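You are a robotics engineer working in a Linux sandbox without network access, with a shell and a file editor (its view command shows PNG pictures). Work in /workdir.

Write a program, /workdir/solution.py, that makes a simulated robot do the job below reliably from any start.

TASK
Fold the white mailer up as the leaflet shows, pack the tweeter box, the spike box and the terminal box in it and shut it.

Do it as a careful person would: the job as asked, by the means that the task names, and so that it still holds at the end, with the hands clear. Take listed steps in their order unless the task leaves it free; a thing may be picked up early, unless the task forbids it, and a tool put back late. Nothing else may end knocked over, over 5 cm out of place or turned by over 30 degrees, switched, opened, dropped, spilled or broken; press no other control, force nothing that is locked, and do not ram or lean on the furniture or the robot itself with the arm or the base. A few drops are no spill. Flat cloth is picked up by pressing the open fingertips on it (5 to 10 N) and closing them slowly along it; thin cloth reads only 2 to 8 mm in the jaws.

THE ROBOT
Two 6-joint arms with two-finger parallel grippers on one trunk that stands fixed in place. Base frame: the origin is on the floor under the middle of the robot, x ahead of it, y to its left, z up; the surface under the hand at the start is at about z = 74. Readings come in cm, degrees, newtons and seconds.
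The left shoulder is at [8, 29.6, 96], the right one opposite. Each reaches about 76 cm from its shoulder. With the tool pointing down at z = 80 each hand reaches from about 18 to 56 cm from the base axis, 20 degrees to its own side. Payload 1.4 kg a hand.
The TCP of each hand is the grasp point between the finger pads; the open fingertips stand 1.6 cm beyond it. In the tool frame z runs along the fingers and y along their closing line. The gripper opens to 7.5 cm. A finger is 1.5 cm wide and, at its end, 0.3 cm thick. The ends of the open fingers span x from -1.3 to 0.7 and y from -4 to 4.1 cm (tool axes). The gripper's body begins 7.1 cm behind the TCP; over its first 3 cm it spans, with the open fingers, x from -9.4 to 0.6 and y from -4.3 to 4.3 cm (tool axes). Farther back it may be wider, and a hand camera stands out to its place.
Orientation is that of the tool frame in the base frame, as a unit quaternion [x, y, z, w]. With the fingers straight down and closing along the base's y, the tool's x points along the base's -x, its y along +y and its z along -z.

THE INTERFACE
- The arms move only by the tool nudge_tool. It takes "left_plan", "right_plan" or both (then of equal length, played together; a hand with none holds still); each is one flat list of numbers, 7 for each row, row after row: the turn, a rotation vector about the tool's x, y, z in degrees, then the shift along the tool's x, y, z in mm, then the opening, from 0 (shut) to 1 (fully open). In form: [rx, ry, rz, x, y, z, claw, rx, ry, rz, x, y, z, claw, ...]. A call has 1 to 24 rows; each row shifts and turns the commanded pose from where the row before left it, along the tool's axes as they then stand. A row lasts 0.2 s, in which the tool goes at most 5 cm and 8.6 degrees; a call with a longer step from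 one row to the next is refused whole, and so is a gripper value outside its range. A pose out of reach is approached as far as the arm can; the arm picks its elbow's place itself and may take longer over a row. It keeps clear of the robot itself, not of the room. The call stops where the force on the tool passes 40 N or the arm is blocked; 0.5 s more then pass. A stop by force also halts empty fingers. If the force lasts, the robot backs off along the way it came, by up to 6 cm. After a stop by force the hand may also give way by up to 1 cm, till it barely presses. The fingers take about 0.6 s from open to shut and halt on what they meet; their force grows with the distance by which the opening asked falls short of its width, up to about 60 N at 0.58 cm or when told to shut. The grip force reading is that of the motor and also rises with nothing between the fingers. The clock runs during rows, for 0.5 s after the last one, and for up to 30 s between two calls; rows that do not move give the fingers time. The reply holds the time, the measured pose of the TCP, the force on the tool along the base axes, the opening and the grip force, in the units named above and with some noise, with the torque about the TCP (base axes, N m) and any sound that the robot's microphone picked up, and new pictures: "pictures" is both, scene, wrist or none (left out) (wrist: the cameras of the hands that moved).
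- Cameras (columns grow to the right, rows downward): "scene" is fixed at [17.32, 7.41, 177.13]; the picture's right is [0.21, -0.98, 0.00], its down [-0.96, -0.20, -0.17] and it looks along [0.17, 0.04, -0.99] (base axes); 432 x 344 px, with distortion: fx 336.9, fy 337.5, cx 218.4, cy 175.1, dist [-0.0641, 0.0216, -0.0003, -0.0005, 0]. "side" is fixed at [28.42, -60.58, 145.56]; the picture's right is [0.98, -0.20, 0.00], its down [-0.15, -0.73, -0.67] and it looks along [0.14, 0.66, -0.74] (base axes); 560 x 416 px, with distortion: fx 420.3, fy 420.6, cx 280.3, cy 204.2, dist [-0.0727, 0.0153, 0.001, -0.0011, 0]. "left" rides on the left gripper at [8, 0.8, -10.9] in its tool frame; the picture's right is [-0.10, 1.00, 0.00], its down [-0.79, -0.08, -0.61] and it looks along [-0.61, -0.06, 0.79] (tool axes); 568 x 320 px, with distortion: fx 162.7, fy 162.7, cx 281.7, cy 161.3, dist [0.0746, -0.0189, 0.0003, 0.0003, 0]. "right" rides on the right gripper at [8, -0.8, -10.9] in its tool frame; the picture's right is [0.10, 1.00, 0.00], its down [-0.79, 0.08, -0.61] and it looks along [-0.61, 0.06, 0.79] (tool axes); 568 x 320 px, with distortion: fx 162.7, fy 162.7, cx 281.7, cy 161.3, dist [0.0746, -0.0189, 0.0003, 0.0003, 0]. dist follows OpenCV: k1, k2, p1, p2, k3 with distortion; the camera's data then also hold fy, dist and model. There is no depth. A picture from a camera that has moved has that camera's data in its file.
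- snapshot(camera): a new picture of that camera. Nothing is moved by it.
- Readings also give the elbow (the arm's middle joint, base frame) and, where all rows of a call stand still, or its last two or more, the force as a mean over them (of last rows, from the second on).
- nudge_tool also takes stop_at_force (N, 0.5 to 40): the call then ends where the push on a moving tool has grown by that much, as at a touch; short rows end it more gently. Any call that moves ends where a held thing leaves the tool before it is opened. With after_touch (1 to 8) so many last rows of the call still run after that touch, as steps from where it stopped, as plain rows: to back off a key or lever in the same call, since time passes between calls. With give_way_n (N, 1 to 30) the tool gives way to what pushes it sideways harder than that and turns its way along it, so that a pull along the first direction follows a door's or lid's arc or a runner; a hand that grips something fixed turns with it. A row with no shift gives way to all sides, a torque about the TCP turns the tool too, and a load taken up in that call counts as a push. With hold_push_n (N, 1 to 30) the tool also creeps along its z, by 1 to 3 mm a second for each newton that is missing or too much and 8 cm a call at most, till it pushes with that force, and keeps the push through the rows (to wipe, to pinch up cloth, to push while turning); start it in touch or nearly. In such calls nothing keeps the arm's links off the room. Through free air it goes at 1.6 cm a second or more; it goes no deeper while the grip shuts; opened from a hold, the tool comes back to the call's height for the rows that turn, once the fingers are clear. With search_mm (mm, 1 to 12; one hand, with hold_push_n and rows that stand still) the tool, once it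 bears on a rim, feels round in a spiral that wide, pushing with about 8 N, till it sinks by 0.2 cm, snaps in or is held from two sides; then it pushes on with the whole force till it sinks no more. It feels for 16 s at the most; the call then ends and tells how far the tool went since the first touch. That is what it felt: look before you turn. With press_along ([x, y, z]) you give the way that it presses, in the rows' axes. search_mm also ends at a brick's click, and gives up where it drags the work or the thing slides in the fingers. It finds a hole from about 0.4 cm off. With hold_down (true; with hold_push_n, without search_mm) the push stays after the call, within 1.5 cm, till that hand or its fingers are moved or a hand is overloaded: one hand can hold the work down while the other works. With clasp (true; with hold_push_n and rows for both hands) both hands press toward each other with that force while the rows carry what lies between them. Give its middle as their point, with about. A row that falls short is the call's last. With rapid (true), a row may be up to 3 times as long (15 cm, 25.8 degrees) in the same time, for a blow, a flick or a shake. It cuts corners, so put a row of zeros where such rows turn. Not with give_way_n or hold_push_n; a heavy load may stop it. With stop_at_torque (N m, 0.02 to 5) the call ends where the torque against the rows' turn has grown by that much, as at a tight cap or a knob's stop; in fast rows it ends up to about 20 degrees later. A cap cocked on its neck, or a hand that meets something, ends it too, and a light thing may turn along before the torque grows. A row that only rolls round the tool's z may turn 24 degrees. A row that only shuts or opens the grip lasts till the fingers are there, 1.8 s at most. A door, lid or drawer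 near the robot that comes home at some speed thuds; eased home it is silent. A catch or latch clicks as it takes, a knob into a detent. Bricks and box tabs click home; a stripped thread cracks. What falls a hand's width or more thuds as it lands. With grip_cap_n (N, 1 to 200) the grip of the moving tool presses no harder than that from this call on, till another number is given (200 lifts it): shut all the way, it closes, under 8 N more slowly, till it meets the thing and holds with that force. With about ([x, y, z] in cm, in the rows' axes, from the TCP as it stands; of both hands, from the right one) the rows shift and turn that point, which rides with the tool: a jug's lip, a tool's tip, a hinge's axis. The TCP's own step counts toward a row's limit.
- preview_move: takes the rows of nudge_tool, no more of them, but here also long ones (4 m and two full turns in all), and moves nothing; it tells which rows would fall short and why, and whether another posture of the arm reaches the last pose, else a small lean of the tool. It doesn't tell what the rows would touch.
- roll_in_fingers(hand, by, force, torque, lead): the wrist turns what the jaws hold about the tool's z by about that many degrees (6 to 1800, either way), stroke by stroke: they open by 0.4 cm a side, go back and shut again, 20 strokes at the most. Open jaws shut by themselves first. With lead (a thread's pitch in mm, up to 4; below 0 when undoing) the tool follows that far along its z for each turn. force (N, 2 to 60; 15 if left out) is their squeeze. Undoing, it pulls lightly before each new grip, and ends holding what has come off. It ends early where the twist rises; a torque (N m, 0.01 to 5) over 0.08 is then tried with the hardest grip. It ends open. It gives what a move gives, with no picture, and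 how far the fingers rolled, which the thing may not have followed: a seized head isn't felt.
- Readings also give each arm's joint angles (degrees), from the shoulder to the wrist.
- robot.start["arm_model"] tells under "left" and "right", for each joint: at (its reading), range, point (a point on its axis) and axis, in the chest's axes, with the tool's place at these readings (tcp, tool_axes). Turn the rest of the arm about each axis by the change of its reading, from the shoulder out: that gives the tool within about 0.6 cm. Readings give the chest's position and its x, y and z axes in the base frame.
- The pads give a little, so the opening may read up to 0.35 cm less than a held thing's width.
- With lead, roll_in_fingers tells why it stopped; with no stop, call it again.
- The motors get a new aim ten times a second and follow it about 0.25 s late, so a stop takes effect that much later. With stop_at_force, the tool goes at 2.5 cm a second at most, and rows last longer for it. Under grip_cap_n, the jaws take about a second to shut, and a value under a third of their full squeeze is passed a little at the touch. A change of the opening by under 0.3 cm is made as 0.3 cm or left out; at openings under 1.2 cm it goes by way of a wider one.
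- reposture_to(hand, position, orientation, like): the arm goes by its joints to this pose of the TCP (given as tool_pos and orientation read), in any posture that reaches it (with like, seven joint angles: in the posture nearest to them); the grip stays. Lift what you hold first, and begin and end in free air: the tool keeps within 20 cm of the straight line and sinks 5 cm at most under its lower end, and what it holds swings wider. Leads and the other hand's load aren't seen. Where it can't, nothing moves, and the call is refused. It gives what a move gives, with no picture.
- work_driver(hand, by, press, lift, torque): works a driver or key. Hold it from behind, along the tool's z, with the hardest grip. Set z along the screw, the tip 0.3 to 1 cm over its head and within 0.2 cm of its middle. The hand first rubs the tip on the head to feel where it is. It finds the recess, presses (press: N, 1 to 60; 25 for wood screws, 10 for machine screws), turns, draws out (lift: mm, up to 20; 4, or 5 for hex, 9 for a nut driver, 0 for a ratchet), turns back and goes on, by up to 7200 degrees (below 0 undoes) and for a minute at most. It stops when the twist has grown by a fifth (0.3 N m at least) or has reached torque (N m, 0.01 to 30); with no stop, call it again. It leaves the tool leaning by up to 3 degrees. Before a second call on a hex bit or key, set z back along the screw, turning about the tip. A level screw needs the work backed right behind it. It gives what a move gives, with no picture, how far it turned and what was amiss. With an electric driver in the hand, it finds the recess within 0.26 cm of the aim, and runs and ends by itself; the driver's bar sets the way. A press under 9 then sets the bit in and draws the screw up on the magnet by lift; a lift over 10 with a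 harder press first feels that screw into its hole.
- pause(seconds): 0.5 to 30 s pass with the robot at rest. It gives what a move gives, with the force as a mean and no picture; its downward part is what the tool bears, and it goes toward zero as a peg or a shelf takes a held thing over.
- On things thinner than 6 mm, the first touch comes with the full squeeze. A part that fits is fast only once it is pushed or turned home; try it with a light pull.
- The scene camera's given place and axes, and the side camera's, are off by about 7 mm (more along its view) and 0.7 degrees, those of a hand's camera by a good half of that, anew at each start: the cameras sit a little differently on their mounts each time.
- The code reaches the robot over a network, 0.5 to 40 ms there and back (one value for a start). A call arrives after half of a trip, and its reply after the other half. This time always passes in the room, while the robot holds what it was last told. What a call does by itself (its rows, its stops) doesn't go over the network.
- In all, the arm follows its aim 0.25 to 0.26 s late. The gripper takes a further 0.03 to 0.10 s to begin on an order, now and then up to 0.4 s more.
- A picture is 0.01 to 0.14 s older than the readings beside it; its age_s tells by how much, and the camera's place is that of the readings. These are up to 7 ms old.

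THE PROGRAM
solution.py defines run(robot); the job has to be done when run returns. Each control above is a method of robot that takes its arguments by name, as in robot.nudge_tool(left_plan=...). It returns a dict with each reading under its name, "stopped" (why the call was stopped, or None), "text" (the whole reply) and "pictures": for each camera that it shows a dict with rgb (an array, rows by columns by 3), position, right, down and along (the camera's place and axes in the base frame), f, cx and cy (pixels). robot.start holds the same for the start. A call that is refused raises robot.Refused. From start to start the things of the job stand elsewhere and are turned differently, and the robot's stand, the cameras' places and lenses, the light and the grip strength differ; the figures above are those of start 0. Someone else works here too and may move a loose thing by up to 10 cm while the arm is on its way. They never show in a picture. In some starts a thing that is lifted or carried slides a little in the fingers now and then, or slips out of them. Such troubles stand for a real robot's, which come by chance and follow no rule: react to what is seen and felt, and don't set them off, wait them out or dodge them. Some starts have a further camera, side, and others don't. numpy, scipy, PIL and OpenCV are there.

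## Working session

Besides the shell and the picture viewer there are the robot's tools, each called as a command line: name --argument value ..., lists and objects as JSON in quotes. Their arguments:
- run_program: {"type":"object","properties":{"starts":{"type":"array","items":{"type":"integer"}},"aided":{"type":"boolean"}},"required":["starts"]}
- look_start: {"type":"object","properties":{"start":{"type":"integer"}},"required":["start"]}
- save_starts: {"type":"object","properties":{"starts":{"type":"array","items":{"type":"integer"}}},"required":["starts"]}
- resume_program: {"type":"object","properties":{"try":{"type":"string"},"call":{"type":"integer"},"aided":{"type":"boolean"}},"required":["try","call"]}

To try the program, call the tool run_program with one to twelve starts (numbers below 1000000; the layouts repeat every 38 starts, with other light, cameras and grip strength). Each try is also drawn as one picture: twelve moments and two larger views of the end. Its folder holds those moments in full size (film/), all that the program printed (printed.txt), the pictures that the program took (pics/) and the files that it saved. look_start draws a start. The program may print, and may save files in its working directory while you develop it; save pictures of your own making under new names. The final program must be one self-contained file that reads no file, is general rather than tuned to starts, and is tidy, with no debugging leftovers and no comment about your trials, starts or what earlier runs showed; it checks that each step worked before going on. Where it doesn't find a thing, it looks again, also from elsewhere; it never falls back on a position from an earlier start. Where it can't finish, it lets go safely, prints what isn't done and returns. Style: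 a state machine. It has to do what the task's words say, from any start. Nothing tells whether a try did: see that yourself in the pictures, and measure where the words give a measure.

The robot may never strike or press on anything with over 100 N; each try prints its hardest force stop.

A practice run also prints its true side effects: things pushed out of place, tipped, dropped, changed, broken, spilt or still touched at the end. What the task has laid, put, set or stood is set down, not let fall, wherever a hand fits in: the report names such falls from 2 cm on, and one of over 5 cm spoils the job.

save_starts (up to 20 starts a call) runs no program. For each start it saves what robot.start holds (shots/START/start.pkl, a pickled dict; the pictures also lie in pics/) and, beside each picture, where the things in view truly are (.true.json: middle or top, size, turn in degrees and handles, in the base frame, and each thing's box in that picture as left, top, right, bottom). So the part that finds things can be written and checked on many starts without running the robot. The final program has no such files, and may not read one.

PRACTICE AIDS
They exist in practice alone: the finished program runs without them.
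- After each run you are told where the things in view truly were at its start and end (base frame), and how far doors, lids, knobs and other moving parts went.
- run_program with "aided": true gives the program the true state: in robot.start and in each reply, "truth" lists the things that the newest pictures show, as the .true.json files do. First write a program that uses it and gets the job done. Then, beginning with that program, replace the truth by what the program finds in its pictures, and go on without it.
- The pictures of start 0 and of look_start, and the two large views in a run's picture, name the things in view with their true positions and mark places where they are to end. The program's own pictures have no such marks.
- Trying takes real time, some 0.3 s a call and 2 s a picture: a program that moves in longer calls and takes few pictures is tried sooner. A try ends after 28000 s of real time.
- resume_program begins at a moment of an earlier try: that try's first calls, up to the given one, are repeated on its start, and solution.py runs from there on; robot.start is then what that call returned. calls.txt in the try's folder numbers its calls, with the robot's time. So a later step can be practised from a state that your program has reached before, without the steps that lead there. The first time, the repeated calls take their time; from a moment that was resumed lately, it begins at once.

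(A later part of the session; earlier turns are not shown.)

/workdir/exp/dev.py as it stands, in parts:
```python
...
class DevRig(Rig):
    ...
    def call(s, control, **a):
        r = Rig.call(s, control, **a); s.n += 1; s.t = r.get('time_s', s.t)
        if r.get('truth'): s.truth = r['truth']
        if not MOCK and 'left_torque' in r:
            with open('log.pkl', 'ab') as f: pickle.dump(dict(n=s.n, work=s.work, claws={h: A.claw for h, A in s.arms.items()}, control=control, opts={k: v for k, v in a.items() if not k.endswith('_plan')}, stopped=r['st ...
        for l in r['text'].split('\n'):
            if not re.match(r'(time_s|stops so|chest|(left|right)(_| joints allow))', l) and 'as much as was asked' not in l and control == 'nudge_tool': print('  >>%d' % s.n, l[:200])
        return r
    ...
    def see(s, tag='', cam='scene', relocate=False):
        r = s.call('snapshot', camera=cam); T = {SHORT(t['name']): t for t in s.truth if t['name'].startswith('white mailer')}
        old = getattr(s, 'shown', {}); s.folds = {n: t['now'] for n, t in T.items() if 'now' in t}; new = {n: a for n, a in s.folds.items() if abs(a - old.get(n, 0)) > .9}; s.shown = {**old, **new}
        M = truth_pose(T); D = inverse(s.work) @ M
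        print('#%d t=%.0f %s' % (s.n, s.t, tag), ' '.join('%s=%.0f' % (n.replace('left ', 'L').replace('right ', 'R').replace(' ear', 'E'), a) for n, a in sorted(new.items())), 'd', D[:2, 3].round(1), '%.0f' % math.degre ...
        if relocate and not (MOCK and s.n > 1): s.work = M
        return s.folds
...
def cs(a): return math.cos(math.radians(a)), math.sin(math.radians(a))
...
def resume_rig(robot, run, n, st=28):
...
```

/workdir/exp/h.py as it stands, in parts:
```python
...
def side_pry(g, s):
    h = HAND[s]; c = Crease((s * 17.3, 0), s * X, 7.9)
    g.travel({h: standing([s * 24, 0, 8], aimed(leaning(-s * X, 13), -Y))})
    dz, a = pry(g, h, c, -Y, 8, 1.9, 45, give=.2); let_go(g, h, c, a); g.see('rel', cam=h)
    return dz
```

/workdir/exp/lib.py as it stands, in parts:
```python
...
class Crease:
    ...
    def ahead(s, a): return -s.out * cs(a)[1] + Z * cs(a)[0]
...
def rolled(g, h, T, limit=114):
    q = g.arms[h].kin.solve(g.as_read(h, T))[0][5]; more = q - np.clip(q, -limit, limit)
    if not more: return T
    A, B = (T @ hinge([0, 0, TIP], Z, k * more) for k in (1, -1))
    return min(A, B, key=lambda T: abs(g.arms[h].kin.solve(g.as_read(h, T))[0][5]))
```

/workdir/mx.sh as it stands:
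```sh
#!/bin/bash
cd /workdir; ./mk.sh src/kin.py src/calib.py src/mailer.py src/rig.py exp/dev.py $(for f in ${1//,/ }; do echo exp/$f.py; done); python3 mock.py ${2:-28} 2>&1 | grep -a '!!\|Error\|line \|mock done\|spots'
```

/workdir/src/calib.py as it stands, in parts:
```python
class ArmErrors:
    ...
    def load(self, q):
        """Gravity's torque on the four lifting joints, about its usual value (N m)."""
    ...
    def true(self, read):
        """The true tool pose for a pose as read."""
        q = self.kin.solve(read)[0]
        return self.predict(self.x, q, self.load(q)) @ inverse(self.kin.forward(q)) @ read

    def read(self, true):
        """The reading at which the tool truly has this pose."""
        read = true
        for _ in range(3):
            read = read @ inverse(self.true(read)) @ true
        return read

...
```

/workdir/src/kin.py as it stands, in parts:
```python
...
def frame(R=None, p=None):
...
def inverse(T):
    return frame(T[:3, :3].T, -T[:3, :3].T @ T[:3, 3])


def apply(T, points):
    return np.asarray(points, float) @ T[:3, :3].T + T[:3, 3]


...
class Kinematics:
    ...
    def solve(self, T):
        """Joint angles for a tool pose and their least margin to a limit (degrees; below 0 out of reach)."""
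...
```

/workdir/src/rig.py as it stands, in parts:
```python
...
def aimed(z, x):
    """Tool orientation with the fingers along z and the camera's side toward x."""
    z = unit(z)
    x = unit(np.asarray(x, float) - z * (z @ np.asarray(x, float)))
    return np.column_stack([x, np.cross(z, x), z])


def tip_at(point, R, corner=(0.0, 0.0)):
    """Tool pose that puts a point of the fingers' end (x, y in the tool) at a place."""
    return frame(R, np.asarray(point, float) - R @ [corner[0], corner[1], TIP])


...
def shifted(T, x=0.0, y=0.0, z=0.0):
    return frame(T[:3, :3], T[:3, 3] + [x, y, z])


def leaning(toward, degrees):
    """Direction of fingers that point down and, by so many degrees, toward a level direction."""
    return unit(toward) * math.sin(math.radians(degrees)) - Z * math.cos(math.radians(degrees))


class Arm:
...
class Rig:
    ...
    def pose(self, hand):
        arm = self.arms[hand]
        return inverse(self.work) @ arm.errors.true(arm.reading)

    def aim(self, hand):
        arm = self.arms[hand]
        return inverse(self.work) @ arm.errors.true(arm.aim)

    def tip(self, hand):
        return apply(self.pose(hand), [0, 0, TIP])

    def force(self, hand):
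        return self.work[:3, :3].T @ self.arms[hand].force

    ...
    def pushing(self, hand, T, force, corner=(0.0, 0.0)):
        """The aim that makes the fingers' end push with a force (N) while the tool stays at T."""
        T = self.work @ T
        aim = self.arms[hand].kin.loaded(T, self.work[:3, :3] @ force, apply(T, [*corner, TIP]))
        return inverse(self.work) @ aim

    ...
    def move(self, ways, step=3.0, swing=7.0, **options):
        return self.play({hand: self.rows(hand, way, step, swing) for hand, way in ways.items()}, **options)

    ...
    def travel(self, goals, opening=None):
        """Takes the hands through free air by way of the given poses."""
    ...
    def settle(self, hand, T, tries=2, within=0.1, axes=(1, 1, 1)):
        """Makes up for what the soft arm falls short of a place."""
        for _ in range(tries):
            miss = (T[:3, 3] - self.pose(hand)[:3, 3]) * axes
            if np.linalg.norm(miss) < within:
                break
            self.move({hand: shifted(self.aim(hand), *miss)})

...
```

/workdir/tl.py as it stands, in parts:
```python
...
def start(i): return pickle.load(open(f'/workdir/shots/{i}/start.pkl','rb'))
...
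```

```bash
cd /workdir; cat runs/053*/printed.txt; ls runs/053*/ runs/053*/film runs/053*/pics; cat mont.py; cat src/kin.py src/calib.py
```

```text
#73 t=136 over 154 r 6.0 [-0.05 -2.5  14.1 ] back=82 front=146 LbackE=-38 LfrontE=-22 lid=-19 RfrontE=-22 tuck=-1 d [0.  1.1] 1 
#75 t=139 front front=85 LfrontE=-7 RbackE=-38 RfrontE=-7 d [0.1 1.4] 1 
  grip l tip [-5.   -5.54  5.02] aim [-5.1  -5.87  4.35] F [-0.1  1.   3.2] g 0.25
#83 t=151 B back=80 LbackE=-29 d [ 0.8 -0.3] -0 
  hold r tip [ 5.75 -1.06  0.54] aim [ 8.07 -5.22 -3.95] F [ 2.2  1.8 19.9] g 0.0
#93 t=171 [-14.44  -5.69   2.07] [ 0.3 -1.   0.6] back=81 LfrontE=8 d [-0.  0.] 0 
#95 t=172 [-13.5   -3.26   2.19] [-1.4 -1.9  0.9] front=90 LfrontE=39 d [-0.  0.] 0 
#97 t=173 [-10.29  -1.84   2.22] [-1.1 -1.3  1.8] front=86 LfrontE=90 d [-0.  0.] 0 
#99 t=175 [-7.32 -2.74  2.18] [-1.2  1.2  0.7] front=79 LfrontE=133 d [-0.  0.] 0 
#101 t=176 [-6.56 -3.55  2.14] [-4.8  2.6  5.8] front=75 LfrontE=146 d [-0.  0.] 0 
#104 t=181 ear LfrontE=82 d [-0.  0.] 0 
#109 t=186 [-14.11   6.8    1.98] [0.3 2.2 3.9] back=84 LbackE=-1 d [-0.1 -0.2] 1 
#111 t=187 [-13.63   4.14   2.  ] [-3.3  3.3  3. ] LbackE=9 d [-0.1 -1. ] 6 
#113 t=188 [-10.98   3.21   2.02] [-4.6  3.  -0.3] back=92 LbackE=16 d [ 0.  -1.5] 9 
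#115 t=190 [-7.67  4.15  2.48] [-1.8 -1.1  0.8] back=95 LbackE=19 d [ 0.1 -1.5] 9 
#117 t=191 [-7.23  4.95  2.17] [-5.2 -0.7 -0.6] back=92 LbackE=13 Lwing=-6 lid=-23 d [ 0.1 -1.5] 9 
#120 t=196 ear back=87 LbackE=4 Lwing=-1 d [-0.  -1.8] 10 
  in [ 2.12  0.22 -0.01] [-5.7 -2.6  2.8]
  >>126 stopped in row 13 (right hand): the force on the tool passed its limit at 40 N (the readings are from after the stop); the commanded pose is now the measured one
  pried 44.5 r 6.01 [-0.1 -0.4 -0.2]
#128 t=210 rel back=82 front=79 LbackE=26 Lwing=43 RfrontE=-6 d [ 2.6 -1.1] 4 
runs/053_start28/:
calls.txt
film
film.png
log.pkl
pics
printed.txt
solution.py

runs/053_start28/film:
00_98s.png
01_107s.png
02_119s.png
03_128s.png
04_139s.png
05_148s.png
06_159s.png
07_168s.png
08_181s.png
09_191s.png
10_209s.png
11_211s.png

runs/053_start28/pics:
091_left.json
091_left.png
100_side.json
100_side.png
102_scene.json
102_scene.png
111_scene.json
111_scene.png
123_left.json
123_left.png
125_left.json
125_left.png
127_left.json
127_left.png
129_left.json
129_left.png
131_left.json
131_left.png
135_scene.json
135_scene.png
140_left.json
140_left.png
142_left.json
142_left.png
144_left.json
144_left.png
146_left.json
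146_left.png
149_left.json
149_left.png
152_scene.json
152_scene.png
161_left.json
161_left.png
"""mont.py RUN cam x0,y0,x1,y1|all scale cols [first:last]"""
import sys,glob,cv2,numpy as np,os
d=sorted(glob.glob(f'/workdir/runs/{sys.argv[1]}*'))[-1] if sys.argv[1]!='L' else sorted(glob.glob('/workdir/runs/*'))[-1]
fs=sorted(f for c in sys.argv[2].split(',') for f in (glob.glob(f'{d}/pics/*_{c}.png') if c!='film' else glob.glob(f'{d}/film/*.png')))
if len(sys.argv)>6:
    a=sys.argv[6]; fs=eval(f'fs[{a}]') if ':' in a else [fs[int(k)] for k in a.split(',')]
sc=float(sys.argv[4]);cols=int(sys.argv[5]);ims=[]
for f in fs:
    im=cv2.imread(f)
    if 'left.' in f or 'right.' in f: im=im[::-1,::-1]
    if sys.argv[3]!='all': x0,y0,x1,y1=map(int,sys.argv[3].split(',')); im=im[y0:y1,x0:x1]
    im=cv2.resize(im,None,fx=sc,fy=sc,interpolation=cv2.INTER_CUBIC); cv2.putText(im,os.path.basename(f)[:-4],(3,14),0,.45,(0,0,255),1); ims.append(im)
H=max(i.shape[0] for i in ims);W=max(i.shape[1] for i in ims)
ims=[np.pad(i,((0,H-i.shape[0]),(0,W-i.shape[1]),(0,0))) for i in ims]
while len(ims)%cols: ims.append(ims[0]*0)
o=np.vstack([np.hstack(ims[k:k+cols]) for k in range(0,len(ims),cols)]); cv2.imwrite('/workdir/tmp/a.png',o); print(d,len(fs),o.shape)
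import math
import numpy as np
import cv2
from scipy.optimize import least_squares
from scipy.spatial.transform import Rotation as Rot

X, Y, Z = np.eye(3)
HANDS = ("left", "right")


def unit(v):
    v = np.asarray(v, float)
    return v / np.linalg.norm(v)


def turn(axis, degrees):
    """Rotation matrix about an axis."""
    return cv2.Rodrigues(unit(axis) * math.radians(degrees))[0]


def rotvec(R):
    return Rot.from_matrix(R).as_rotvec()


def frame(R=None, p=None):
    T = np.eye(4)
    if R is not None:
        T[:3, :3] = R
    if p is not None:
        T[:3, 3] = p
    return T


def inverse(T):
    return frame(T[:3, :3].T, -T[:3, :3].T @ T[:3, 3])


def apply(T, points):
    return np.asarray(points, float) @ T[:3, :3].T + T[:3, 3]


def hinge(point, axis, degrees):
    R = turn(axis, degrees)
    return frame(R, np.asarray(point, float) - R @ np.asarray(point, float))


def twist(x, about=(0, 0, 0)):
    """Small rigid motion: rotation vector x[:3] (radians) about a point, then shift x[3:]."""
    R = cv2.Rodrigues(np.array(x[:3], float))[0]
    return frame(R, np.asarray(about, float) - R @ np.asarray(about, float) + x[3:6])


def blend(A, B, s):
    R = A[:3, :3] @ cv2.Rodrigues(rotvec(A[:3, :3].T @ B[:3, :3]) * s)[0]
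    return frame(R, A[:3, 3] + s * (B[:3, 3] - A[:3, 3]))


def gap(A, B):
    """Distance (cm) and angle (degrees) between two poses."""
    cos = (np.trace(A[:3, :3].T @ B[:3, :3]) - 1) / 2
    return np.linalg.norm(A[:3, 3] - B[:3, 3]), math.degrees(math.acos(max(-1.0, min(1.0, cos))))


def wrap(degrees):
    return (degrees + 180.0) % 360.0 - 180.0


class Kinematics:
    """Forward and inverse kinematics of one arm, from the model that the robot gives."""
    USED = [0, 1, 3, 4, 5, 6]
    HAND = 13
    STIFFNESS = np.array([75.0, 75.0, 75.0, 11.0, 11.0, 11.0])

    def __init__(self, model, chest):
        self.at = np.array(model["at"], float)[self.USED]
        self.range = np.array(model["range"], float)[self.USED]
        self.points = apply(chest, np.array(model["point"])[self.USED])
        self.axes = np.array([unit(a) for a in np.array(model["axis"])[self.USED] @ chest[:3, :3].T])
        tool = Rot.from_matrix(np.array(model["tool_axes"]).T).as_matrix()
        self.tool = chest @ frame(tool, model["tcp"])
        p, a = self.points, self.axes
        wrist = p[5] + a[5] * ((p[4] - p[5]) @ a[5])
        self.wrist_in_tool = apply(inverse(self.tool), wrist)
        out = np.cross(a[1], Z)
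        self.heading = math.degrees(math.atan2(out[1], out[0]))
        self.shoulder_out = (p[1] - p[0]) @ out
        self.lengths, self.slopes = [], []
        for v in (p[2] - p[1], p[3] - p[2], wrist - p[3]):
            self.lengths.append(math.hypot(v @ out, v[2]))
            self.slopes.append(math.degrees(math.atan2(v[2], v @ out)))
        self.swing_sign = 1.0 if a[4] @ out > 0 else -1.0

    def links(self, q):
        """The motion of each link away from the model's own posture."""
        T, out = np.eye(4), []
        for point, axis, change in zip(self.points, self.axes, q - self.at):
            T = T @ hinge(point, axis, change)
            out.append(T)
        return out

    def forward(self, q):
        return self.links(q)[-1] @ self.tool

    def loaded(self, T, force, point):
        """The command under which the soft joints let the tool rest at T while it pushes at a point with a force."""
        q = self.solve(T)[0]
        L = self.links(q)
        torque = [np.cross(link[:3, :3] @ axis, point - apply(link, at)) @ force / 100
                  for link, axis, at in zip(L, self.axes, self.points)]
        return self.forward(q + np.degrees(torque / self.STIFFNESS)) @ inverse(L[-1] @ self.tool) @ T

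    def spheres(self, T):
        """Centres and radii of spheres that roughly fill the hand (the first HAND of them) and the arm."""
        L, p = self.links(self.solve(T)[0]), self.points
        wrist, swing = apply(T, self.wrist_in_tool), apply(L[3], p[4])
        shoulder, elbow, pitch = apply(L[0], p[1]), apply(L[1], p[2]), apply(L[2], p[3])
        parts = [(apply(T, [[0, 0, 0.6], [-1.2, 0, -1.6], [4, 0, -11.8]]), 1.0),
                 (apply(T, [[-2.4, 0, -4], [8.3, 0, -11.3]]), 2.4),
                 (apply(T, [[x, y, -7.2] for x in (-7.2, -4.4, -1.6) for y in (-2.2, 2.2)]), 2.3),
                 (apply(T, [[-4.4, 0, -10.5], [-4.4, 0, -13.5]]), 3.0),
                 (np.linspace(wrist, wrist + 1.45 * (swing - wrist), 3), 4.3), (np.linspace(pitch, swing, 3), 4.5),
                 (np.linspace(elbow, pitch, 8), 3.3), (np.linspace(shoulder, elbow, 7), 4.7)]
        return np.vstack([c for c, _ in parts]), np.concatenate([[r] * len(c) for c, r in parts])

    def solve(self, T):
        """Joint angles for a tool pose and their least margin to a limit (degrees; below 0 out of reach)."""
        wrist = apply(T, self.wrist_in_tool)
        d = wrist - self.points[0]
        heading = math.atan2(d[1], d[0])
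        out = np.array([math.cos(heading), math.sin(heading), 0.0])
        side = np.array([-out[1], out[0], 0.0])
        z = T[:3, 2]
        slope = math.atan2(z[2], z @ out)
        if slope > math.pi / 2:
            slope -= 2 * math.pi
        a, b, c = self.lengths
        r = d @ out - self.shoulder_out - c * math.cos(slope)
        h = wrist[2] - self.points[1][2] - c * math.sin(slope)
        reach = math.hypot(r, h)
        short = max(reach - (a + b), 0.0)
        reach = min(max(reach, 3.0), a + b)
        base = math.atan2(h, r)
        upper = base + math.acos(min(1.0, (a * a + reach * reach - b * b) / (2 * a * reach)))
        fore = base - math.acos(min(1.0, (b * b + reach * reach - a * a) / (2 * b * reach)))
        d1, d2, d3 = (s0 - math.degrees(s) for s0, s in zip(self.slopes, (upper, fore, slope)))
        q = self.at.copy()
        q[0] += wrap(math.degrees(heading) - self.heading) * self.axes[0][2]
        q[1:4] += d1, d2 - d1, d3 - d2
        q[4] = 90.0 + self.swing_sign * math.degrees(math.asin(max(-1.0, min(1.0, z @ side))))
        swing_axis = np.cross(out * math.cos(slope) + Z * math.sin(slope), side)
        q[5] = math.degrees(math.atan2(-swing_axis @ T[:3, 1], -swing_axis @ T[:3, 0])) * self.swing_sign
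        margin = min((q - self.range[:, 0]).min(), (self.range[:, 1] - q).min())
        return q, margin - 5 * short


class ArmErrors:
    """Where the tool truly is for given motor readings: joint offsets, mount, sag and play, learnt from pictures."""
    MASSES = (1.47, 0.98, 0.47, 0.37, 0.7)
    OFFSET, SHIFT, TILT, SAG, PLAY = slice(0, 6), slice(6, 9), slice(9, 11), slice(11, 15), slice(15, 17)
    CAMERA = slice(17, 23)
    MEAN = np.array([0.0] * 11 + [0.04, 0.12, 0.35, 0.5] + [0.12, 0.15] + [0.0] * 6)
    SPREAD = np.array([2.0] * 6 + [1.2] * 3 + [0.7] * 2 + [0.04, 0.06, 0.25, 0.4] + [0.1] * 2 + [0.3] * 3 + [0.3] * 3)

    def __init__(self, kin):
        self.kin = kin
        self.x = self.MEAN.copy()
        self.views = []

    def load(self, q):
        """Gravity's torque on the four lifting joints, about its usual value (N m)."""
        kin, L = self.kin, self.kin.links(q)
        p = kin.points
        centres = np.array([apply(L[1], (p[1] + p[2]) / 2), apply(L[2], (p[2] + p[3]) / 2), apply(L[3], p[4]),
                            apply(L[4], p[5]), apply(L[5] @ kin.tool, [-4.4, 0, -9])])
        out = np.zeros(4)
        for j in range(1, 5):
            lever = np.array(self.MASSES[j - 1:]) @ (centres[j - 1:] - apply(L[j], p[j]))
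            axis = L[j][:3, :3] @ kin.axes[j]
            out[j - 1] = 0.0981 * (lever[0] * axis[1] - lever[1] * axis[0])
        return out - [9.0, 4.8, 0.0, 0.0]

    def predict(self, x, q, load):
        q = q + x[self.OFFSET]
        q[1:5] += x[self.SAG] * load
        q[3:5] += x[self.PLAY] * np.tanh(load[2:] / 0.1)
        mount = twist(np.r_[np.radians(x[self.TILT]), 0, x[self.SHIFT]], self.kin.points[0])
        return mount @ self.kin.forward(q)

    def true(self, read):
        """The true tool pose for a pose as read."""
        q = self.kin.solve(read)[0]
        return self.predict(self.x, q, self.load(q)) @ inverse(self.kin.forward(q)) @ read

    def read(self, true):
        """The reading at which the tool truly has this pose."""
        read = true
        for _ in range(3):
            read = read @ inverse(self.true(read)) @ true
        return read

    def mounted(self, x, camera_in_tool):
        c = x[self.CAMERA]
        return camera_in_tool @ twist(np.r_[np.radians(c[:3]), c[3:]])

    def camera(self, read, camera_as_read):
        return self.true(read) @ self.mounted(self.x, inverse(read) @ camera_as_read)

    def add_view(self, read, camera_as_read, camera_true):
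        q = self.kin.solve(read)[0]
        self.views.append((q, self.load(q), inverse(self.kin.forward(q)) @ read,
                           inverse(read) @ camera_as_read, camera_true))

    def misfit(self, x):
        out = []
        for q, load, rest, camera_in_tool, seen in self.views:
            tool = self.predict(x, q, load) @ rest
            D = inverse(tool) @ seen @ inverse(self.mounted(x, camera_in_tool))
            out.append(np.r_[D[:3, 3] / 0.07, np.degrees(cv2.Rodrigues(D[:3, :3])[0].ravel()) / 0.15])
        return np.array(out)

    def fit(self):
        self.x = least_squares(lambda x: np.r_[self.misfit(x).ravel(), (x - self.MEAN) / self.SPREAD],
                               self.x, loss="soft_l1", f_scale=2.0, max_nfev=12).x
```

View /workdir/start0/pics/000_side.png

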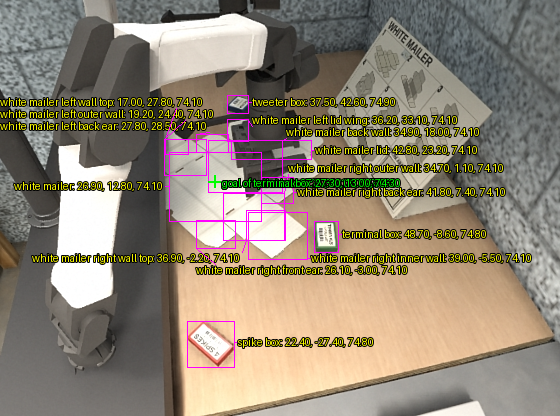

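```bash
cd /workdir; python3 mont.py 053 left 100,60,468,320 1.2 3 6:12; cp tmp/a.png tmp/b.png;  python3 mont.py 053 film 60,20,400,260 1.4 3 6:12
```

```text
/workdir/runs/053_start28 6 (624, 1326, 3)
/workdir/runs/053_start28 6 (672, 1428, 3)
```

View /workdir/tmp/b.png

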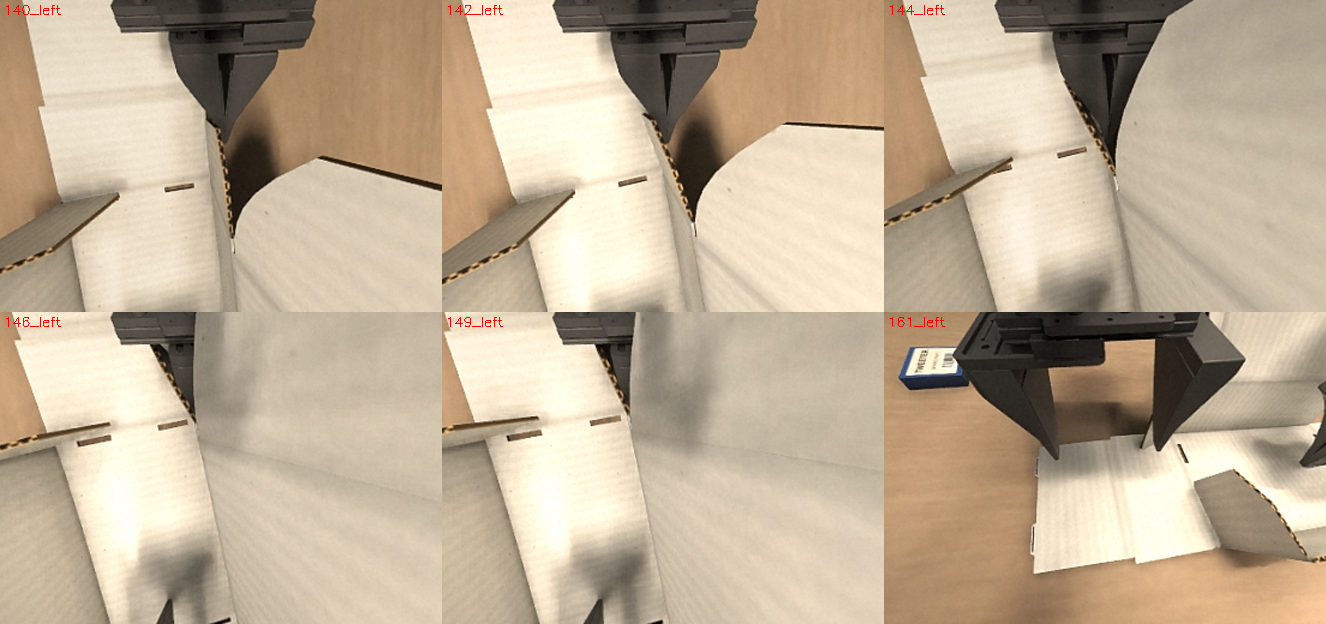

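View /workdir/tmp/a.png

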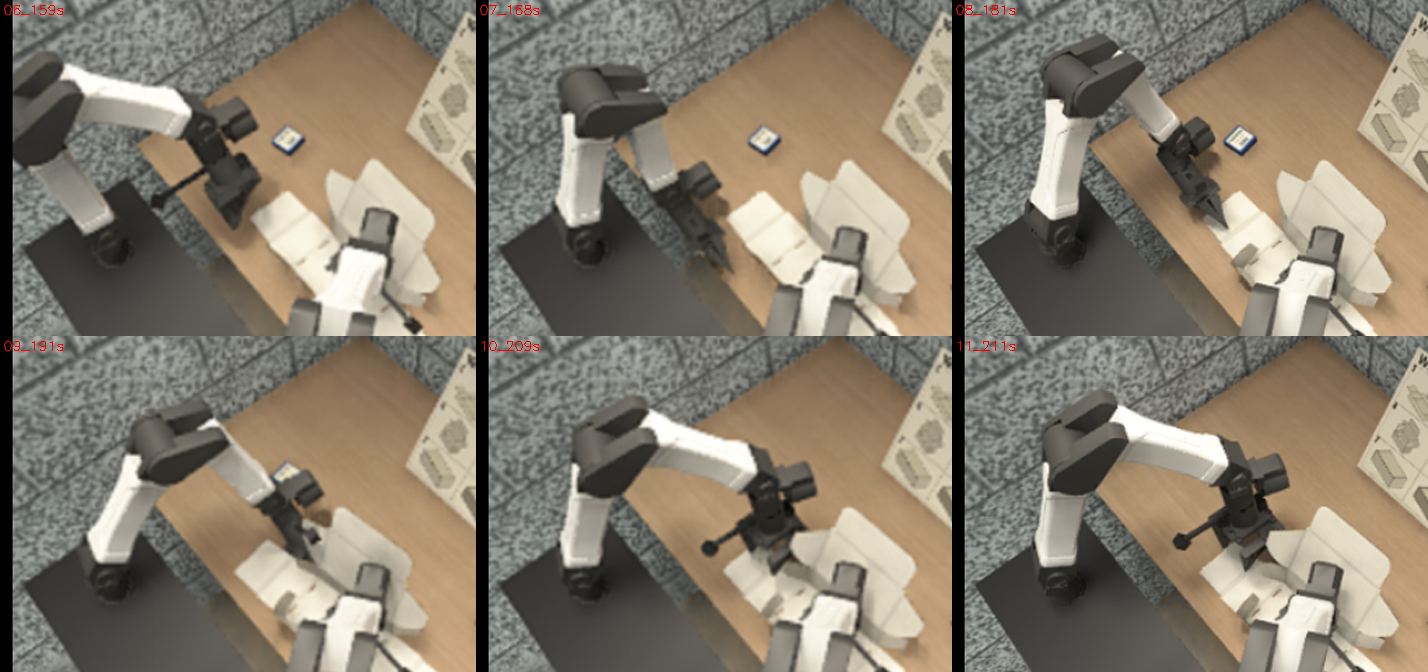

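```bash
cd /workdir; cat mock.py mk.sh; cat tmp/lg.py; cat exp/g6.py exp/g7.py; cat > tmp/heel.py <<'E'
import sys,pickle,glob
src=''.join(open(f'/workdir/{f}').read() for f in ['src/kin.py','src/calib.py','src/mailer.py','src/rig.py'])
exec(src)
s0=pickle.load(open('/workdir/shots/28/start.pkl','rb')); A=Arm('left',s0,frame(None,[0,0,96])); A.errors.x=pickle.load(open('/workdir/tmp/x28.pkl','rb'))['left']
f=open(glob.glob('/workdir/runs/053*/log.pkl')[0],'rb')
while True:
    try:e=pickle.load(f)
    except EOFError:break
    if e['n']<90 or e['n']>120 or e['control']!='nudge_tool':continue
    T=inverse(e['work'])@A.errors.true(e['left'][1])
    P=apply(T,[[0,0,1.6],[-8.3,0,-5.5],[-9.4,4.3,-7.1],[-9.4,-4.3,-7.1]])
    print(e['n'],P.round(1).tolist(),T[2,1].round(2),A.kin.solve(e['left'][1])[0].round(0),e['left'][2])
E
python3 tmp/heel.py
```

```text
"""offline kinematic stand-in for the robot: python3 mock.py START [log.pkl]"""
import sys, pickle, os, numpy as np
from scipy.spatial.transform import Rotation as Rot
sys.path.insert(0,'/workdir'); import solution as S, tl
class Mock:
    class Refused(Exception): pass
    def __init__(s, st):
        s.st=st; s.start=tl.start(st); s.r={k:v for k,v in s.start.items() if k not in('arm_model',)}; s.r['text']=''
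        s.T={h:S.frame(Rot.from_quat(s.r[h+'_orientation']).as_matrix(),s.r[h+'_tool_pos']) for h in S.HANDS}
        s.r['truth']=list(tl.truth(st).values()); s.calls=0
    def nudge_tool(s, left_plan=None, right_plan=None, **o):
        s.r['stopped']=None; s.calls+=1
        for h,p in zip(S.HANDS,(left_plan,right_plan)):
            if p is None: continue
            p=np.reshape(p,(-1,7)); assert len(p)<=24
            if 'stop_at_force' in o: p=p[:max(1,len(p)//2)]; s.r['stopped']='the force on the tool changed by as much as was asked'
            for row in p:
                assert np.linalg.norm(row[:3])<=8.6 and np.linalg.norm(row[3:6])<=50, row
                s.T[h]=s.T[h]@S.frame(Rot.from_rotvec(np.radians(row[:3])).as_matrix(),row[3:6]/10); s.r[h+'_opening']=7.5*row[6]
            s.r[h+'_tool_pos']=list(s.T[h][:3,3]); s.r[h+'_orientation']=list(Rot.from_matrix(s.T[h][:3,:3]).as_quat())
        s.r['time_s']+=.5+.2*len(p if p is not None else np.reshape(left_plan,(-1,7)))
        return dict(s.r)
    def snapshot(s,camera): return dict(s.r)
    def pause(s,seconds): return dict(s.r)
os.makedirs('/workdir/tmp/mock',exist_ok=True); os.chdir('/workdir/tmp/mock'); m=Mock(int(sys.argv[1])); S.run(m); print('mock done',m.calls,'calls',m.r['time_s'])
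#!/bin/bash
cd /workdir; cat "$@" > solution.py; python3 -m py_compile solution.py
import pickle,numpy as np,sys,glob
sys.path.insert(0,'/workdir'); import solution as S, tl
np.set_printoptions(precision=2,suppress=True,linewidth=200)
f=open(glob.glob(f'/workdir/runs/{sys.argv[1]}*/log.pkl')[0],'rb'); a,b=int(sys.argv[2]),int(sys.argv[3]); hs=sys.argv[4:] or S.HANDS
st=tl.start(28); A={h:S.Arm(h,st,S.frame(None,[0,0,96])) for h in S.HANDS}
for h,x in pickle.load(open('/workdir/tmp/x28.pkl','rb')).items(): A[h].errors.x=x
while True:
    try: d=pickle.load(f)
    except EOFError: break
    W=S.inverse(d['work']); t=lambda h,k: S.apply(W@A[h].errors.true(d[h][k]),[0,0,1.6])
    if a<=d['n']<=b: print(d['n'],*[f"{h[0]}{'*' if d[h][4] else ' '} {t(h,1)} aim {t(h,0)} F {(W[:3,:3]@d[h][2]).round(1)}" for h in hs])
def roll_pose(s, y, folds, tilt, w, d=4.8, off=0., lean=0):
    F = panel_frames(dict(zip(('right outer', 'right top', 'right inner'), folds)))['right inner']
    p = apply(F, [18.31 + d, y, -off]) * [s, 1, 1]
    R = turn(X, lean) @ aimed(leaning(-s * X, tilt), -Y); corner = (0, -np.sign(R[:, 1] @ X) * s * w / 2)
    return tip_at(p, R, corner), F[:3, 2] * [s, 1, 1], corner, p
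def side(g, h, s, dz=0, y=-2.5, debug=True):
    keys = np.array([(0, 8, 0, 50, 0, 1, 6.2), (6, 28, 10, 56, 0, 1.2, 5.8), (30, 30, 12, 60, 0, 1.2, 4.8), (60, 30, 12, 50, 1.5, 1.2, 4.8), (80, 30, 13, 33, 5, 1.3, 4.8), (93, 32, 15, 22, 7.5, 2, 4.8), (94, 50, 22, 10, 7.5, 2.5, 4.8), (94, 70, 30, 0, 7.5, 2.5, 4.8), (93, 85, 45, 0, 5.3, 2.5, 4.8), (92, 90, 65, 0, 3.4, 3, 4.8), (91, 90, 80, 0, 2.2, 3, 4.8)])
    S = roll_pose(s, y, (0, 8, 0), 50, 0, 9)[0]
    g.travel({h: shifted(S, z=3)}, 0); g.move({h: shifted(S, z=.3)}, step=1.5); g.settle(h, shifted(S, z=dz), 1, .2)
    g.move({h: shifted(g.aim(h), x=-s * 2.8)}, step=1); g.see('under %s' % g.tip(h), cam=h)
    for k0, k1 in zip(keys, keys[1:]):
        way = []
        for k in (.5 * (k0 + k1), k1):
            T, n, corner, p = roll_pose(s, y, k[:3], k[3], k[4], k[6], off=0); way.append((g.pushing(h, shifted(T, z=dz), n * k[5], corner), k[4]))
        g.move({h: way}, step=1.5)
        if debug: g.see('%s want %s is %s F %s' % (k1[:3], p[::2], apply(g.pose(h), [*corner, TIP])[::2], g.force(h)), cam='side' if k1[0] > 91 else h)
    T = tip_at([s * 10, y, 2.7 + dz], aimed(-Z, -Y)); g.move({h: [(T, 0)] * 4}); g.show('squeeze', h); g.see(cam=h)
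    g.move({h: [4.5] * 3}); g.see('open', cam=h)
def side_pry(g, h, s, y=0):
    c = Crease((s * 17.3, y), s * X, 7.9)
    dz, a = pry(g, h, c, -Y, 9, 1.9, 55, give=.2)
    g.see('pried', cam=h)
    here = g.pose(h); g.move({h: [here, shifted(here, *c.along(a) * 2)]}, step=1.2); g.see('rel', cam=h)
    return dz
def run(robot):
    g = resume_rig(robot, '047', 115)
    g.travel({'left': standing([-24, 0, 8], aimed(leaning(X, 13), -Y))})
    lift_off(g, 'right', 3); hold(g, 'right', (6, 0), 25, aimed(leaning(-X, 20), X), side=-X * 3)
    dz = side_pry(g, 'left', -1)
    side(g, 'left', -1, dz)
def finger(s, y, u, z, tilt, w, dz=0):
    R = aimed(leaning(-s * X, tilt), -Y); corner = (0, -np.sign(R[:, 1] @ X) * s * w / 2)
    return tip_at([s * u, y, z + dz], R, corner), corner
def side(g, h, s, dz=0, y=-2.5, debug=True):
    def K(u, z, tilt, w=0, fu=0, fz=0):
        T, corner = finger(s, y, u, z, tilt, w, dz); return g.pushing(h, T, np.array([s * fu, 0, fz]), corner), w
    A = lambda a, r, *k: K(10.33 + r * cs(a)[0], .15 + r * cs(a)[1], *k)
    def go(way, tag, step=1.5, cam=h):
        g.move({h: way}, step=step); w = way[-1][1]
        if debug: g.see('%s is %s F %s' % (tag, apply(g.pose(h), [*finger(s, y, 0, 0, 0, w)[1], TIP])[::2], g.force(h)), cam=cam)
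    if g.n < 134:
        S = K(27.3, 1.1, 50)[0]
        g.travel({h: shifted(S, z=3)}, 0); g.move({h: shifted(S, z=.3)}, step=1.5); g.settle(h, S, 1, .2)
        g.move({h: shifted(g.aim(h), x=-s * 2.8)}, step=1)
    go([A(20, 13.3, 56), A(45, 12.6, 60), A(70, 12.4, 55), A(95, 12.3, 45)], 'lifted', 2)
    go([A(75, 12.4, 52), A(55, 12.4, 58), A(38, 11.5, 60), A(32, 9.2, 62)], 'free', 2.5)
    go([A(55, 9.2, 60), A(75, 9.2, 48, 2), A(95, 9.2, 30, 6, -1.5)], 'up')
    go([K(8.8, 9.1, 22, 7.5, -4, 0)], 'push')
    go([K(8.3, 8.6, 14, 7.5, -5, -2)], 'push')
    go([K(8.0, 7.5, 5, 7.5, -2, -6)], 'over')
    go([K(7.9, 6, 0, 5, 0, -5)], 'down')
    go([K(8.0, 4.3, 0, 3, 0, -3)], 'down')
    go([K(8.3, 2.7, 0, 2.5, 0, -2)], 'down', cam='scene')
    T = tip_at([s * 10, y, 2.7 + dz], aimed(-Z, -Y)); g.move({h: [(T, 0)] * 4}); g.show('squeeze', h); g.see(cam=h)
    g.move({h: [3] * 3}); g.see('open', cam=h)
def run(robot):
    g = resume_rig(robot, '049', 134)
    side(g, 'left', -1)
90 [[-18.1, -12.0, 3.4], [-29.0, -11.9, 2.7], [-31.0, -16.2, 3.0], [-30.9, -7.6, 3.1]] -0.01 [-13.  27. 154.   9.  46.  74.] [0.1 0.  1.4]
91 [[-12.9, -11.7, 1.9], [-23.8, -11.7, 1.1], [-25.7, -16.0, 1.4], [-25.7, -7.4, 1.5]] -0.01 [  4.  32. 160. -18.  44.  99.] [0.4 0.4 0.4]
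92 [[-14.4, -5.7, 2.1], [-25.3, -5.7, 1.3], [-27.2, -10.0, 1.5], [-27.3, -1.4, 1.9]] -0.04 [ -1.  34. 145.  -4.  44.  92.] [-1.  -0.3  0.6]
94 [[-13.5, -3.3, 2.2], [-24.4, -3.2, 1.3], [-26.3, -7.5, 1.6], [-26.3, 1.1, 1.8]] -0.02 [  1.  36. 139.   1.  44.  94.] [-1.9  1.4  0.9]
96 [[-10.3, -1.8, 2.2], [-21.2, -1.8, 1.3], [-23.1, -6.1, 1.6], [-23.1, 2.5, 1.7]] -0.01 [  8.  38. 136.  -5.  44. 103.] [-1.3  1.1  1.8]
98 [[-7.3, -2.7, 2.2], [-18.2, -2.6, 1.2], [-20.1, -6.9, 1.5], [-20.1, 1.7, 1.6]] -0.01 [ 14.  37. 138. -12.  45. 112.] [1.2 1.2 0.7]
100 [[-6.6, -3.6, 2.1], [-17.4, -3.3, 1.2], [-19.4, -7.5, 1.4], [-19.2, 1.1, 1.7]] -0.03 [ 16.  37. 140. -16.  46. 113.] [2.6 4.8 5.8]
103 [[-18.6, -2.5, 2.1], [-29.5, -2.5, 1.2], [-31.4, -6.8, 1.5], [-31.4, 1.8, 1.6]] -0.01 [-10.  39. 132.  16.  44.  78.] [ 0.3 -1.2  1.2]
105 [[-18.2, 12.0, 3.9], [-29.1, 12.0, 3.1], [-31.0, 7.7, 3.4], [-31.0, 16.3, 3.5]] -0.01 [-6. 53. 92. 37. 44. 85.] [-1.8 -0.7  0.6]
106 [[-12.7, 12.2, 2.6], [-23.6, 12.2, 1.8], [-25.5, 7.9, 2.1], [-25.5, 16.5, 2.2]] -0.02 [ 2. 54. 95. 26. 44. 95.] [ 0.9  0.3 -0.1]
107 [[-12.8, 12.0, 1.8], [-23.7, 12.0, 1.0], [-25.6, 7.7, 1.3], [-25.6, 16.3, 1.4]] -0.01 [ 2. 55. 95. 25. 44. 95.] [-2.1  0.1  2.1]
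108 [[-14.1, 6.8, 2.0], [-25.0, 7.0, 1.0], [-26.9, 2.7, 1.2], [-26.9, 11.3, 1.5]] -0.04 [ -0.  48. 111.  17.  43.  91.] [ 2.2 -0.3  3.9]
110 [[-13.6, 4.1, 2.0], [-24.5, 4.3, 1.1], [-26.5, -0.0, 1.2], [-26.4, 8.6, 1.7]] -0.06 [  1.  44. 120.  10.  43.  93.] [3.3 3.3 3. ]
112 [[-11.0, 3.2, 2.0], [-21.9, 3.2, 1.1], [-23.7, -1.2, 1.2], [-23.8, 7.4, 1.7]] -0.06 [  6.  42. 125.   1.  44. 101.] [ 3.   4.6 -0.3]
114 [[-7.7, 4.2, 2.5], [-18.6, 4.0, 1.6], [-20.4, -0.3, 1.7], [-20.5, 8.3, 2.2]] -0.06 [ 11.  42. 124.  -3.  45. 109.] [-1.1  1.8  0.8]
116 [[-7.2, 4.9, 2.2], [-18.1, 4.7, 1.3], [-19.9, 0.3, 1.5], [-20.1, 8.9, 1.8]] -0.04 [ 12.  44. 121.  -3.  46. 111.] [-0.7  5.2 -0.6]
119 [[-18.4, 2.3, 2.2], [-29.3, 2.3, 1.3], [-31.2, -2.0, 1.6], [-31.2, 6.6, 1.7]] -0.01 [ -8.  44. 120.  21.  44.  81.] [-0.6 -0.9  0.6]
```

```bash
cd /workdir; cat > exp/i.py <<'E'
def ear(g, s, e, dz=0, debug=False, top=160):
    h = HAND[s]; pivot = np.array([s * 9.99, e * 5.9, 0])
    along = lambda a: s * X * cs(a)[0] - e * Y * cs(a)[1]; ahead = lambda a: -s * X * cs(a)[1] - e * Y * cs(a)[0]
    def K(a, outer=None, push=2):
        r = np.interp(a, [30, 75, 110, 150], [4.8, 3.9, 3.2, 3.0]); R = aimed(leaning(-s * X, np.interp(a, [60, 120], [42, 45])), Z)
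        p = pivot + along(a) * r - ahead(a) * .2 + Z * (2.5 + dz)
        w = max(0, (np.interp(a, [110, 150], [7.6, 6.15]) if outer is None else outer) - e * p[1])
        T = rolled(g, h, tip_at(p + e * Y * w / 2, R, (.3, 0)))
        return g.pushing(h, T, ahead(a) * push * np.interp(a, [120, 150], [1, 0])), w
    S = shifted(K(-50, push=0)[0], y=e * 2.5)
    g.travel({h: [shifted(S, x=s * 5.5, z=1.5)]}, 0); g.move({h: S}, step=2); g.settle(h, S, 1, .2, (0, 0, 1))
    miss = (g.aim(h)[2, 3] - g.pose(h)[2, 3]) * .5
    W = lambda *a, **k: (shifted(K(*a, **k)[0], z=miss), K(*a, **k)[1])
    for A in [range(-50, 11, 15), range(25, 56, 15), range(70, 101, 15), range(112, 137, 12), [148, top, top]] if debug else [list(range(-50, 101, 15)) + [112, 124, 136, 148, top, top]]:
        g.move({h: [W(a) for a in A]}, step=1.2)
        if debug: g.see('%s %s g %s' % (g.tip(h), g.force(h), g.arms[h].opening), cam=h)
    g.call('pause', seconds=2)
    g.move({h: [W(a, 6.0, 0) for a in (145, 130, 115, 100, 85, 85)]}, step=1.2)
    if debug: g.see('back', cam=h)
    T, w = W(80, 7.2, 0); g.move({h: [(T, w), shifted(T, x=s * 7, z=1)]}, step=2); g.see('ear', cam=h)
E
cat > exp/i1.py <<'E'
def run(robot):
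    g = resume_rig(robot, '053', 89)
    ear(g, -1, -1, debug=True); ear(g, -1, 1, debug=True)
    side_pry(g, -1)
E
cat runs/053*/calls.txt | sed -n 80,92p | cut -c1-150; python3 tmp/lg.py 053 84 91;  ./mx.sh lib,h,i,i1
```

```text
80 148.4 s nudge_tool
81 149.6 s nudge_tool
82 150.9 s nudge_tool
83 150.9 s snapshot
84 154.7 s nudge_tool
85 158.2 s nudge_tool
86 159.2 s nudge_tool
87 160.3 s nudge_tool
88 161.0 s nudge_tool
89 164.2 s nudge_tool
90 167.1 s nudge_tool
91 168.3 s nudge_tool
92 170.6 s nudge_tool
84 l* [-19.88 -10.15  10.04] aim [-19.74 -10.    10.15] F [ 0.7  2.5 -0.2] r  [28.48 -7.46 20.55] aim [28.68 -7.58 20.  ] F [ 0.6 -0.2 -0.8]
85 l  [-19.87 -10.21  10.03] aim [-19.74 -10.    10.15] F [-0.3  1.   0.2] r* [ 5.68  0.1  12.18] aim [ 5.44 -0.   11.21] F [-0.1  0.4  0. ]
86 l  [-19.87 -10.22  10.03] aim [-19.74 -10.    10.15] F [-0.7  0.7  0.2] r* [5.28 0.61 5.91] aim [ 5.44 -0.    4.51] F [-0.   0.9  1. ]
87 l  [-19.87 -10.22  10.03] aim [-19.74 -10.    10.15] F [ 1.2  1.  -0.5] r* [5.32 0.61 2.65] aim [ 5.44 -0.    1.31] F [ 0.6 -1.3  0.7]
88 l  [-19.87 -10.22  10.03] aim [-19.74 -10.    10.15] F [-0.5  1.1 -0.2] r* [5.46 0.11 1.23] aim [ 5.55 -0.58 -0.04] F [-0.6  1.7  0. ]
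89 l  [-19.87 -10.2   10.01] aim [-19.74 -10.    10.15] F [ 0.1  1.5 -1. ] r* [ 5.75 -1.06  0.54] aim [ 8.07 -5.22 -3.95] F [ 2.2  1.8 19.9]
90 l* [-18.12 -12.04   3.42] aim [-18.  -12.    3.4] F [-0.   0.1  1.4] r  [ 5.75 -1.07  0.54] aim [ 8.07 -5.22 -3.95] F [ 2.   1.2 20.4]
91 l* [-12.86 -11.7    1.93] aim [-12.5 -12.    1.9] F [-0.4  0.4  0.4] r  [ 5.75 -1.07  0.54] aim [ 8.07 -5.22 -3.95] F [ 2.8  1.2 20.2]
mock done 24 calls 38.80000000000001
```

resume_program --try "053_start28" --call 89 --aided true

```text
start 28: the program ran to its end; ended at 214 s after 43 calls; force stops 0; side effects: mailer is still touched; picture: runs/054_start28/film.png
truly, at the start (base frame, cm): white mailer middle [35.5, 1.8, 74.1], turned -90.0 degrees; tweeter box middle [50.2, 34.7, 74.9], turned 11.0 degrees; white mailer inside top [35.9, 1.8, 74.3], turned -90.0 degrees; spike box middle [58.6, -23.6, 74.8], turned 80.0 degrees; terminal box middle [41.7, -29.9, 74.8], turned 43.0 degrees; white mailer left outer wall middle [35.4, 15.8, 74.1], turned to -0.0 degrees (shut 90.0, open 0.0); white mailer left front ear middle [26.0, 14.4, 74.1], turned to -0.0 degrees (shut 90.0, open 0.0); white mailer left wall top middle [35.4, 19.8, 74.1], turned to 0.0 degrees (shut 90.0, open 0.0); red lead middle [36.4, -63.0, 74.3]; white mailer front wall middle [25.9, 1.8, 74.1], turned to -0.0 degrees (shut 90.0, open 0.0); white mailer left back ear middle [44.8, 14.5, 74.1], turned to 0.0 degrees (shut 90.0, open 0.0); white mailer left inner wall middle [35.4, 23.7, 74.1], turned to 0.0 degrees (shut 90.0, open 0.0); white mailer back wall middle [45.0, 1.8, 74.1], turned to -0.0 degrees (shut 90.0, open 0.0); red plug middle [48.8, -60.6, 74.7], turned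 -90.0 degrees; red plug middle [48.8, -65.4, 74.7], turned -90.0 degrees; white mailer right front ear middle [26.1, -10.9, 74.1], turned to -0.0 degrees (shut 90.0, open 0.0)
truly, at the end (base frame, cm): white mailer middle [36.8, -0.9, 74.1], turned -91.0 degrees; tweeter box middle [50.2, 34.7, 74.9], turned 11.0 degrees; white mailer inside top [37.2, -0.9, 74.3], turned -91.0 degrees; spike box middle [58.6, -23.6, 74.8], turned 80.0 degrees; terminal box middle [39.1, -31.9, 74.8], turned 67.0 degrees; white mailer left inner wall middle [37.1, 21.0, 74.2], turned to -0.3 degrees (shut 90.0, open 0.0); white mailer right outer wall middle [36.6, -14.9, 74.2], turned to 0.6 degrees (shut 90.0, open 0.0); white mailer left wall top middle [37.1, 17.1, 74.2], turned to -0.3 degrees (shut 90.0, open 0.0); white mailer front wall middle [30.6, -0.8, 77.8], turned to 84.1 degrees (shut 90.0, open 0.0); white mailer right front ear middle [30.1, -13.4, 77.6], turned to -7.1 degrees (shut 90.0, open 0.0); white mailer back wall middle [43.1, -1.0, 77.8], turned to 83.6 degrees (shut 90.0, open 0.0); white mailer right back ear middle [44.6, -13.1, 77.5], turned to -37.6 degrees (shut 90.0, open 0.0); white mailer left outer wall middle [37.0, 13.1, 74.2], turned to 0.3 degrees (shut 90.0, open 0.0); white mailer left back ear middle [43.1, 11.7, 77.7], turned to 4.3 degrees (shut 90.0, open 0.0); white mailer right wall top middle [36.6, -18.9, 74.2], turned to 0.1 degrees (shut 90.0, open 0.0); white mailer left front ear middle [33.3, 9.3, 77.9], turned to 87.4 degrees (shut 90.0, open 0.0)
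truly, parts that move: white mailer left outer wall turns from 90 (shut) to 0 (open) degrees: -0 at the start, -0 to 1.7 on the way, 0.3 at the end; white mailer left front ear turns from 90 (shut) to 0 (open) degrees: -0 at the start, -21.7 to 154.5 on the way, 87.4 at the end; white mailer left wall top turns from 90 (shut) to 0 (open) degrees: 0 at the start, -0.3 to 13.2 on the way, -0.3 at the end; white mailer front wall turns from 90 (shut) to 0 (open) degrees: -0 at the start, -0 to 146.2 on the way, 84.1 at the end; white mailer left back ear turns from 90 (shut) to 0 (open) degrees: 0 at the start, -37.6 to 29.8 on the way, 4.3 at the end; white mailer left inner wall turns from 90 (shut) to 0 (open) degrees: 0 at the start, -0.3 to 13.6 on the way, -0.3 at the end; white mailer back wall turns from 90 (shut) to 0 (open) degrees: -0 at the start, -0 to 90.2 on the way, 83.6 at the end; white mailer right front ear turns from 90 (shut) to 0 (open) degrees: -0 at the start, -21.7 to -0 on the way, -7.1 at the end
#93 t=171 [-15.06  -6.02   2.59] [ 1.5 -1.8  0.1] g 2.35 back=81 front=87 LbackE=-29 LfrontE=15 RbackE=-38 RfrontE=-7 d [-0.  0.] 0 
#95 t=172 [-12.97  -4.68   2.71] [-0.6 -1.7  2.1] g 5.12 front=88 LfrontE=56 d [-0.  0.] 0 
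#97 t=174 [-9.87 -4.95  2.53] [-0.9  0.6  0.8] g 5.12 front=83 LfrontE=97 d [-0.  0.] 0 
#99 t=175 [-8.41 -5.25  2.35] [-1.4  1.2  1.4] g 3.02 front=78 LfrontE=128 d [-0.  0.] 0 
#101 t=176 [-7.9  -5.35  2.3 ] [-1.5  0.9  0.8] g 1.45 front=86 LfrontE=154 d [-0.  0.] 0 
#104 t=181 back front=84 LfrontE=88 d [-0.  0.] 0 
#106 t=183 ear  d [-0.  0.] 0 
#111 t=189 [-14.86   5.43   1.47] [ 0.5  3.  -1.6] g 2.31 LbackE=30 d [-0.  0.] 0 
#113 t=190 [-12.68   4.05   1.66] [ 0.1  1.2 -2.1] g 5.08 LbackE=4 d [-0.  0.] 0 
#115 t=191 [-9.7   4.84  2.17] [-0.2 -0.5 -0.1] g 5.08  d [-0.  0.] 0 
#117 t=192 [-8.33  5.36  2.5 ] [-0.2 -1.2  0. ] g 3.04  d [-0.  0.] 0 
#119 t=193 [-7.75  5.51  2.51] [-0.4 -0.7  1.2] g 1.48 back=89 d [-0.  0.] 0 
#122 t=198 back back=90 d [-0.  -0.1] 0 
#124 t=199 ear back=87 d [-0.  -0.1] 0 
  in [ 0.38  0.02 -0.06] [-9.   1.3  4.6]
  pried 34.7 r 8.20 [-12.4   2.5  -1.1]
#132 t=214 rel back=84 d [0.1 0.1] -1
```

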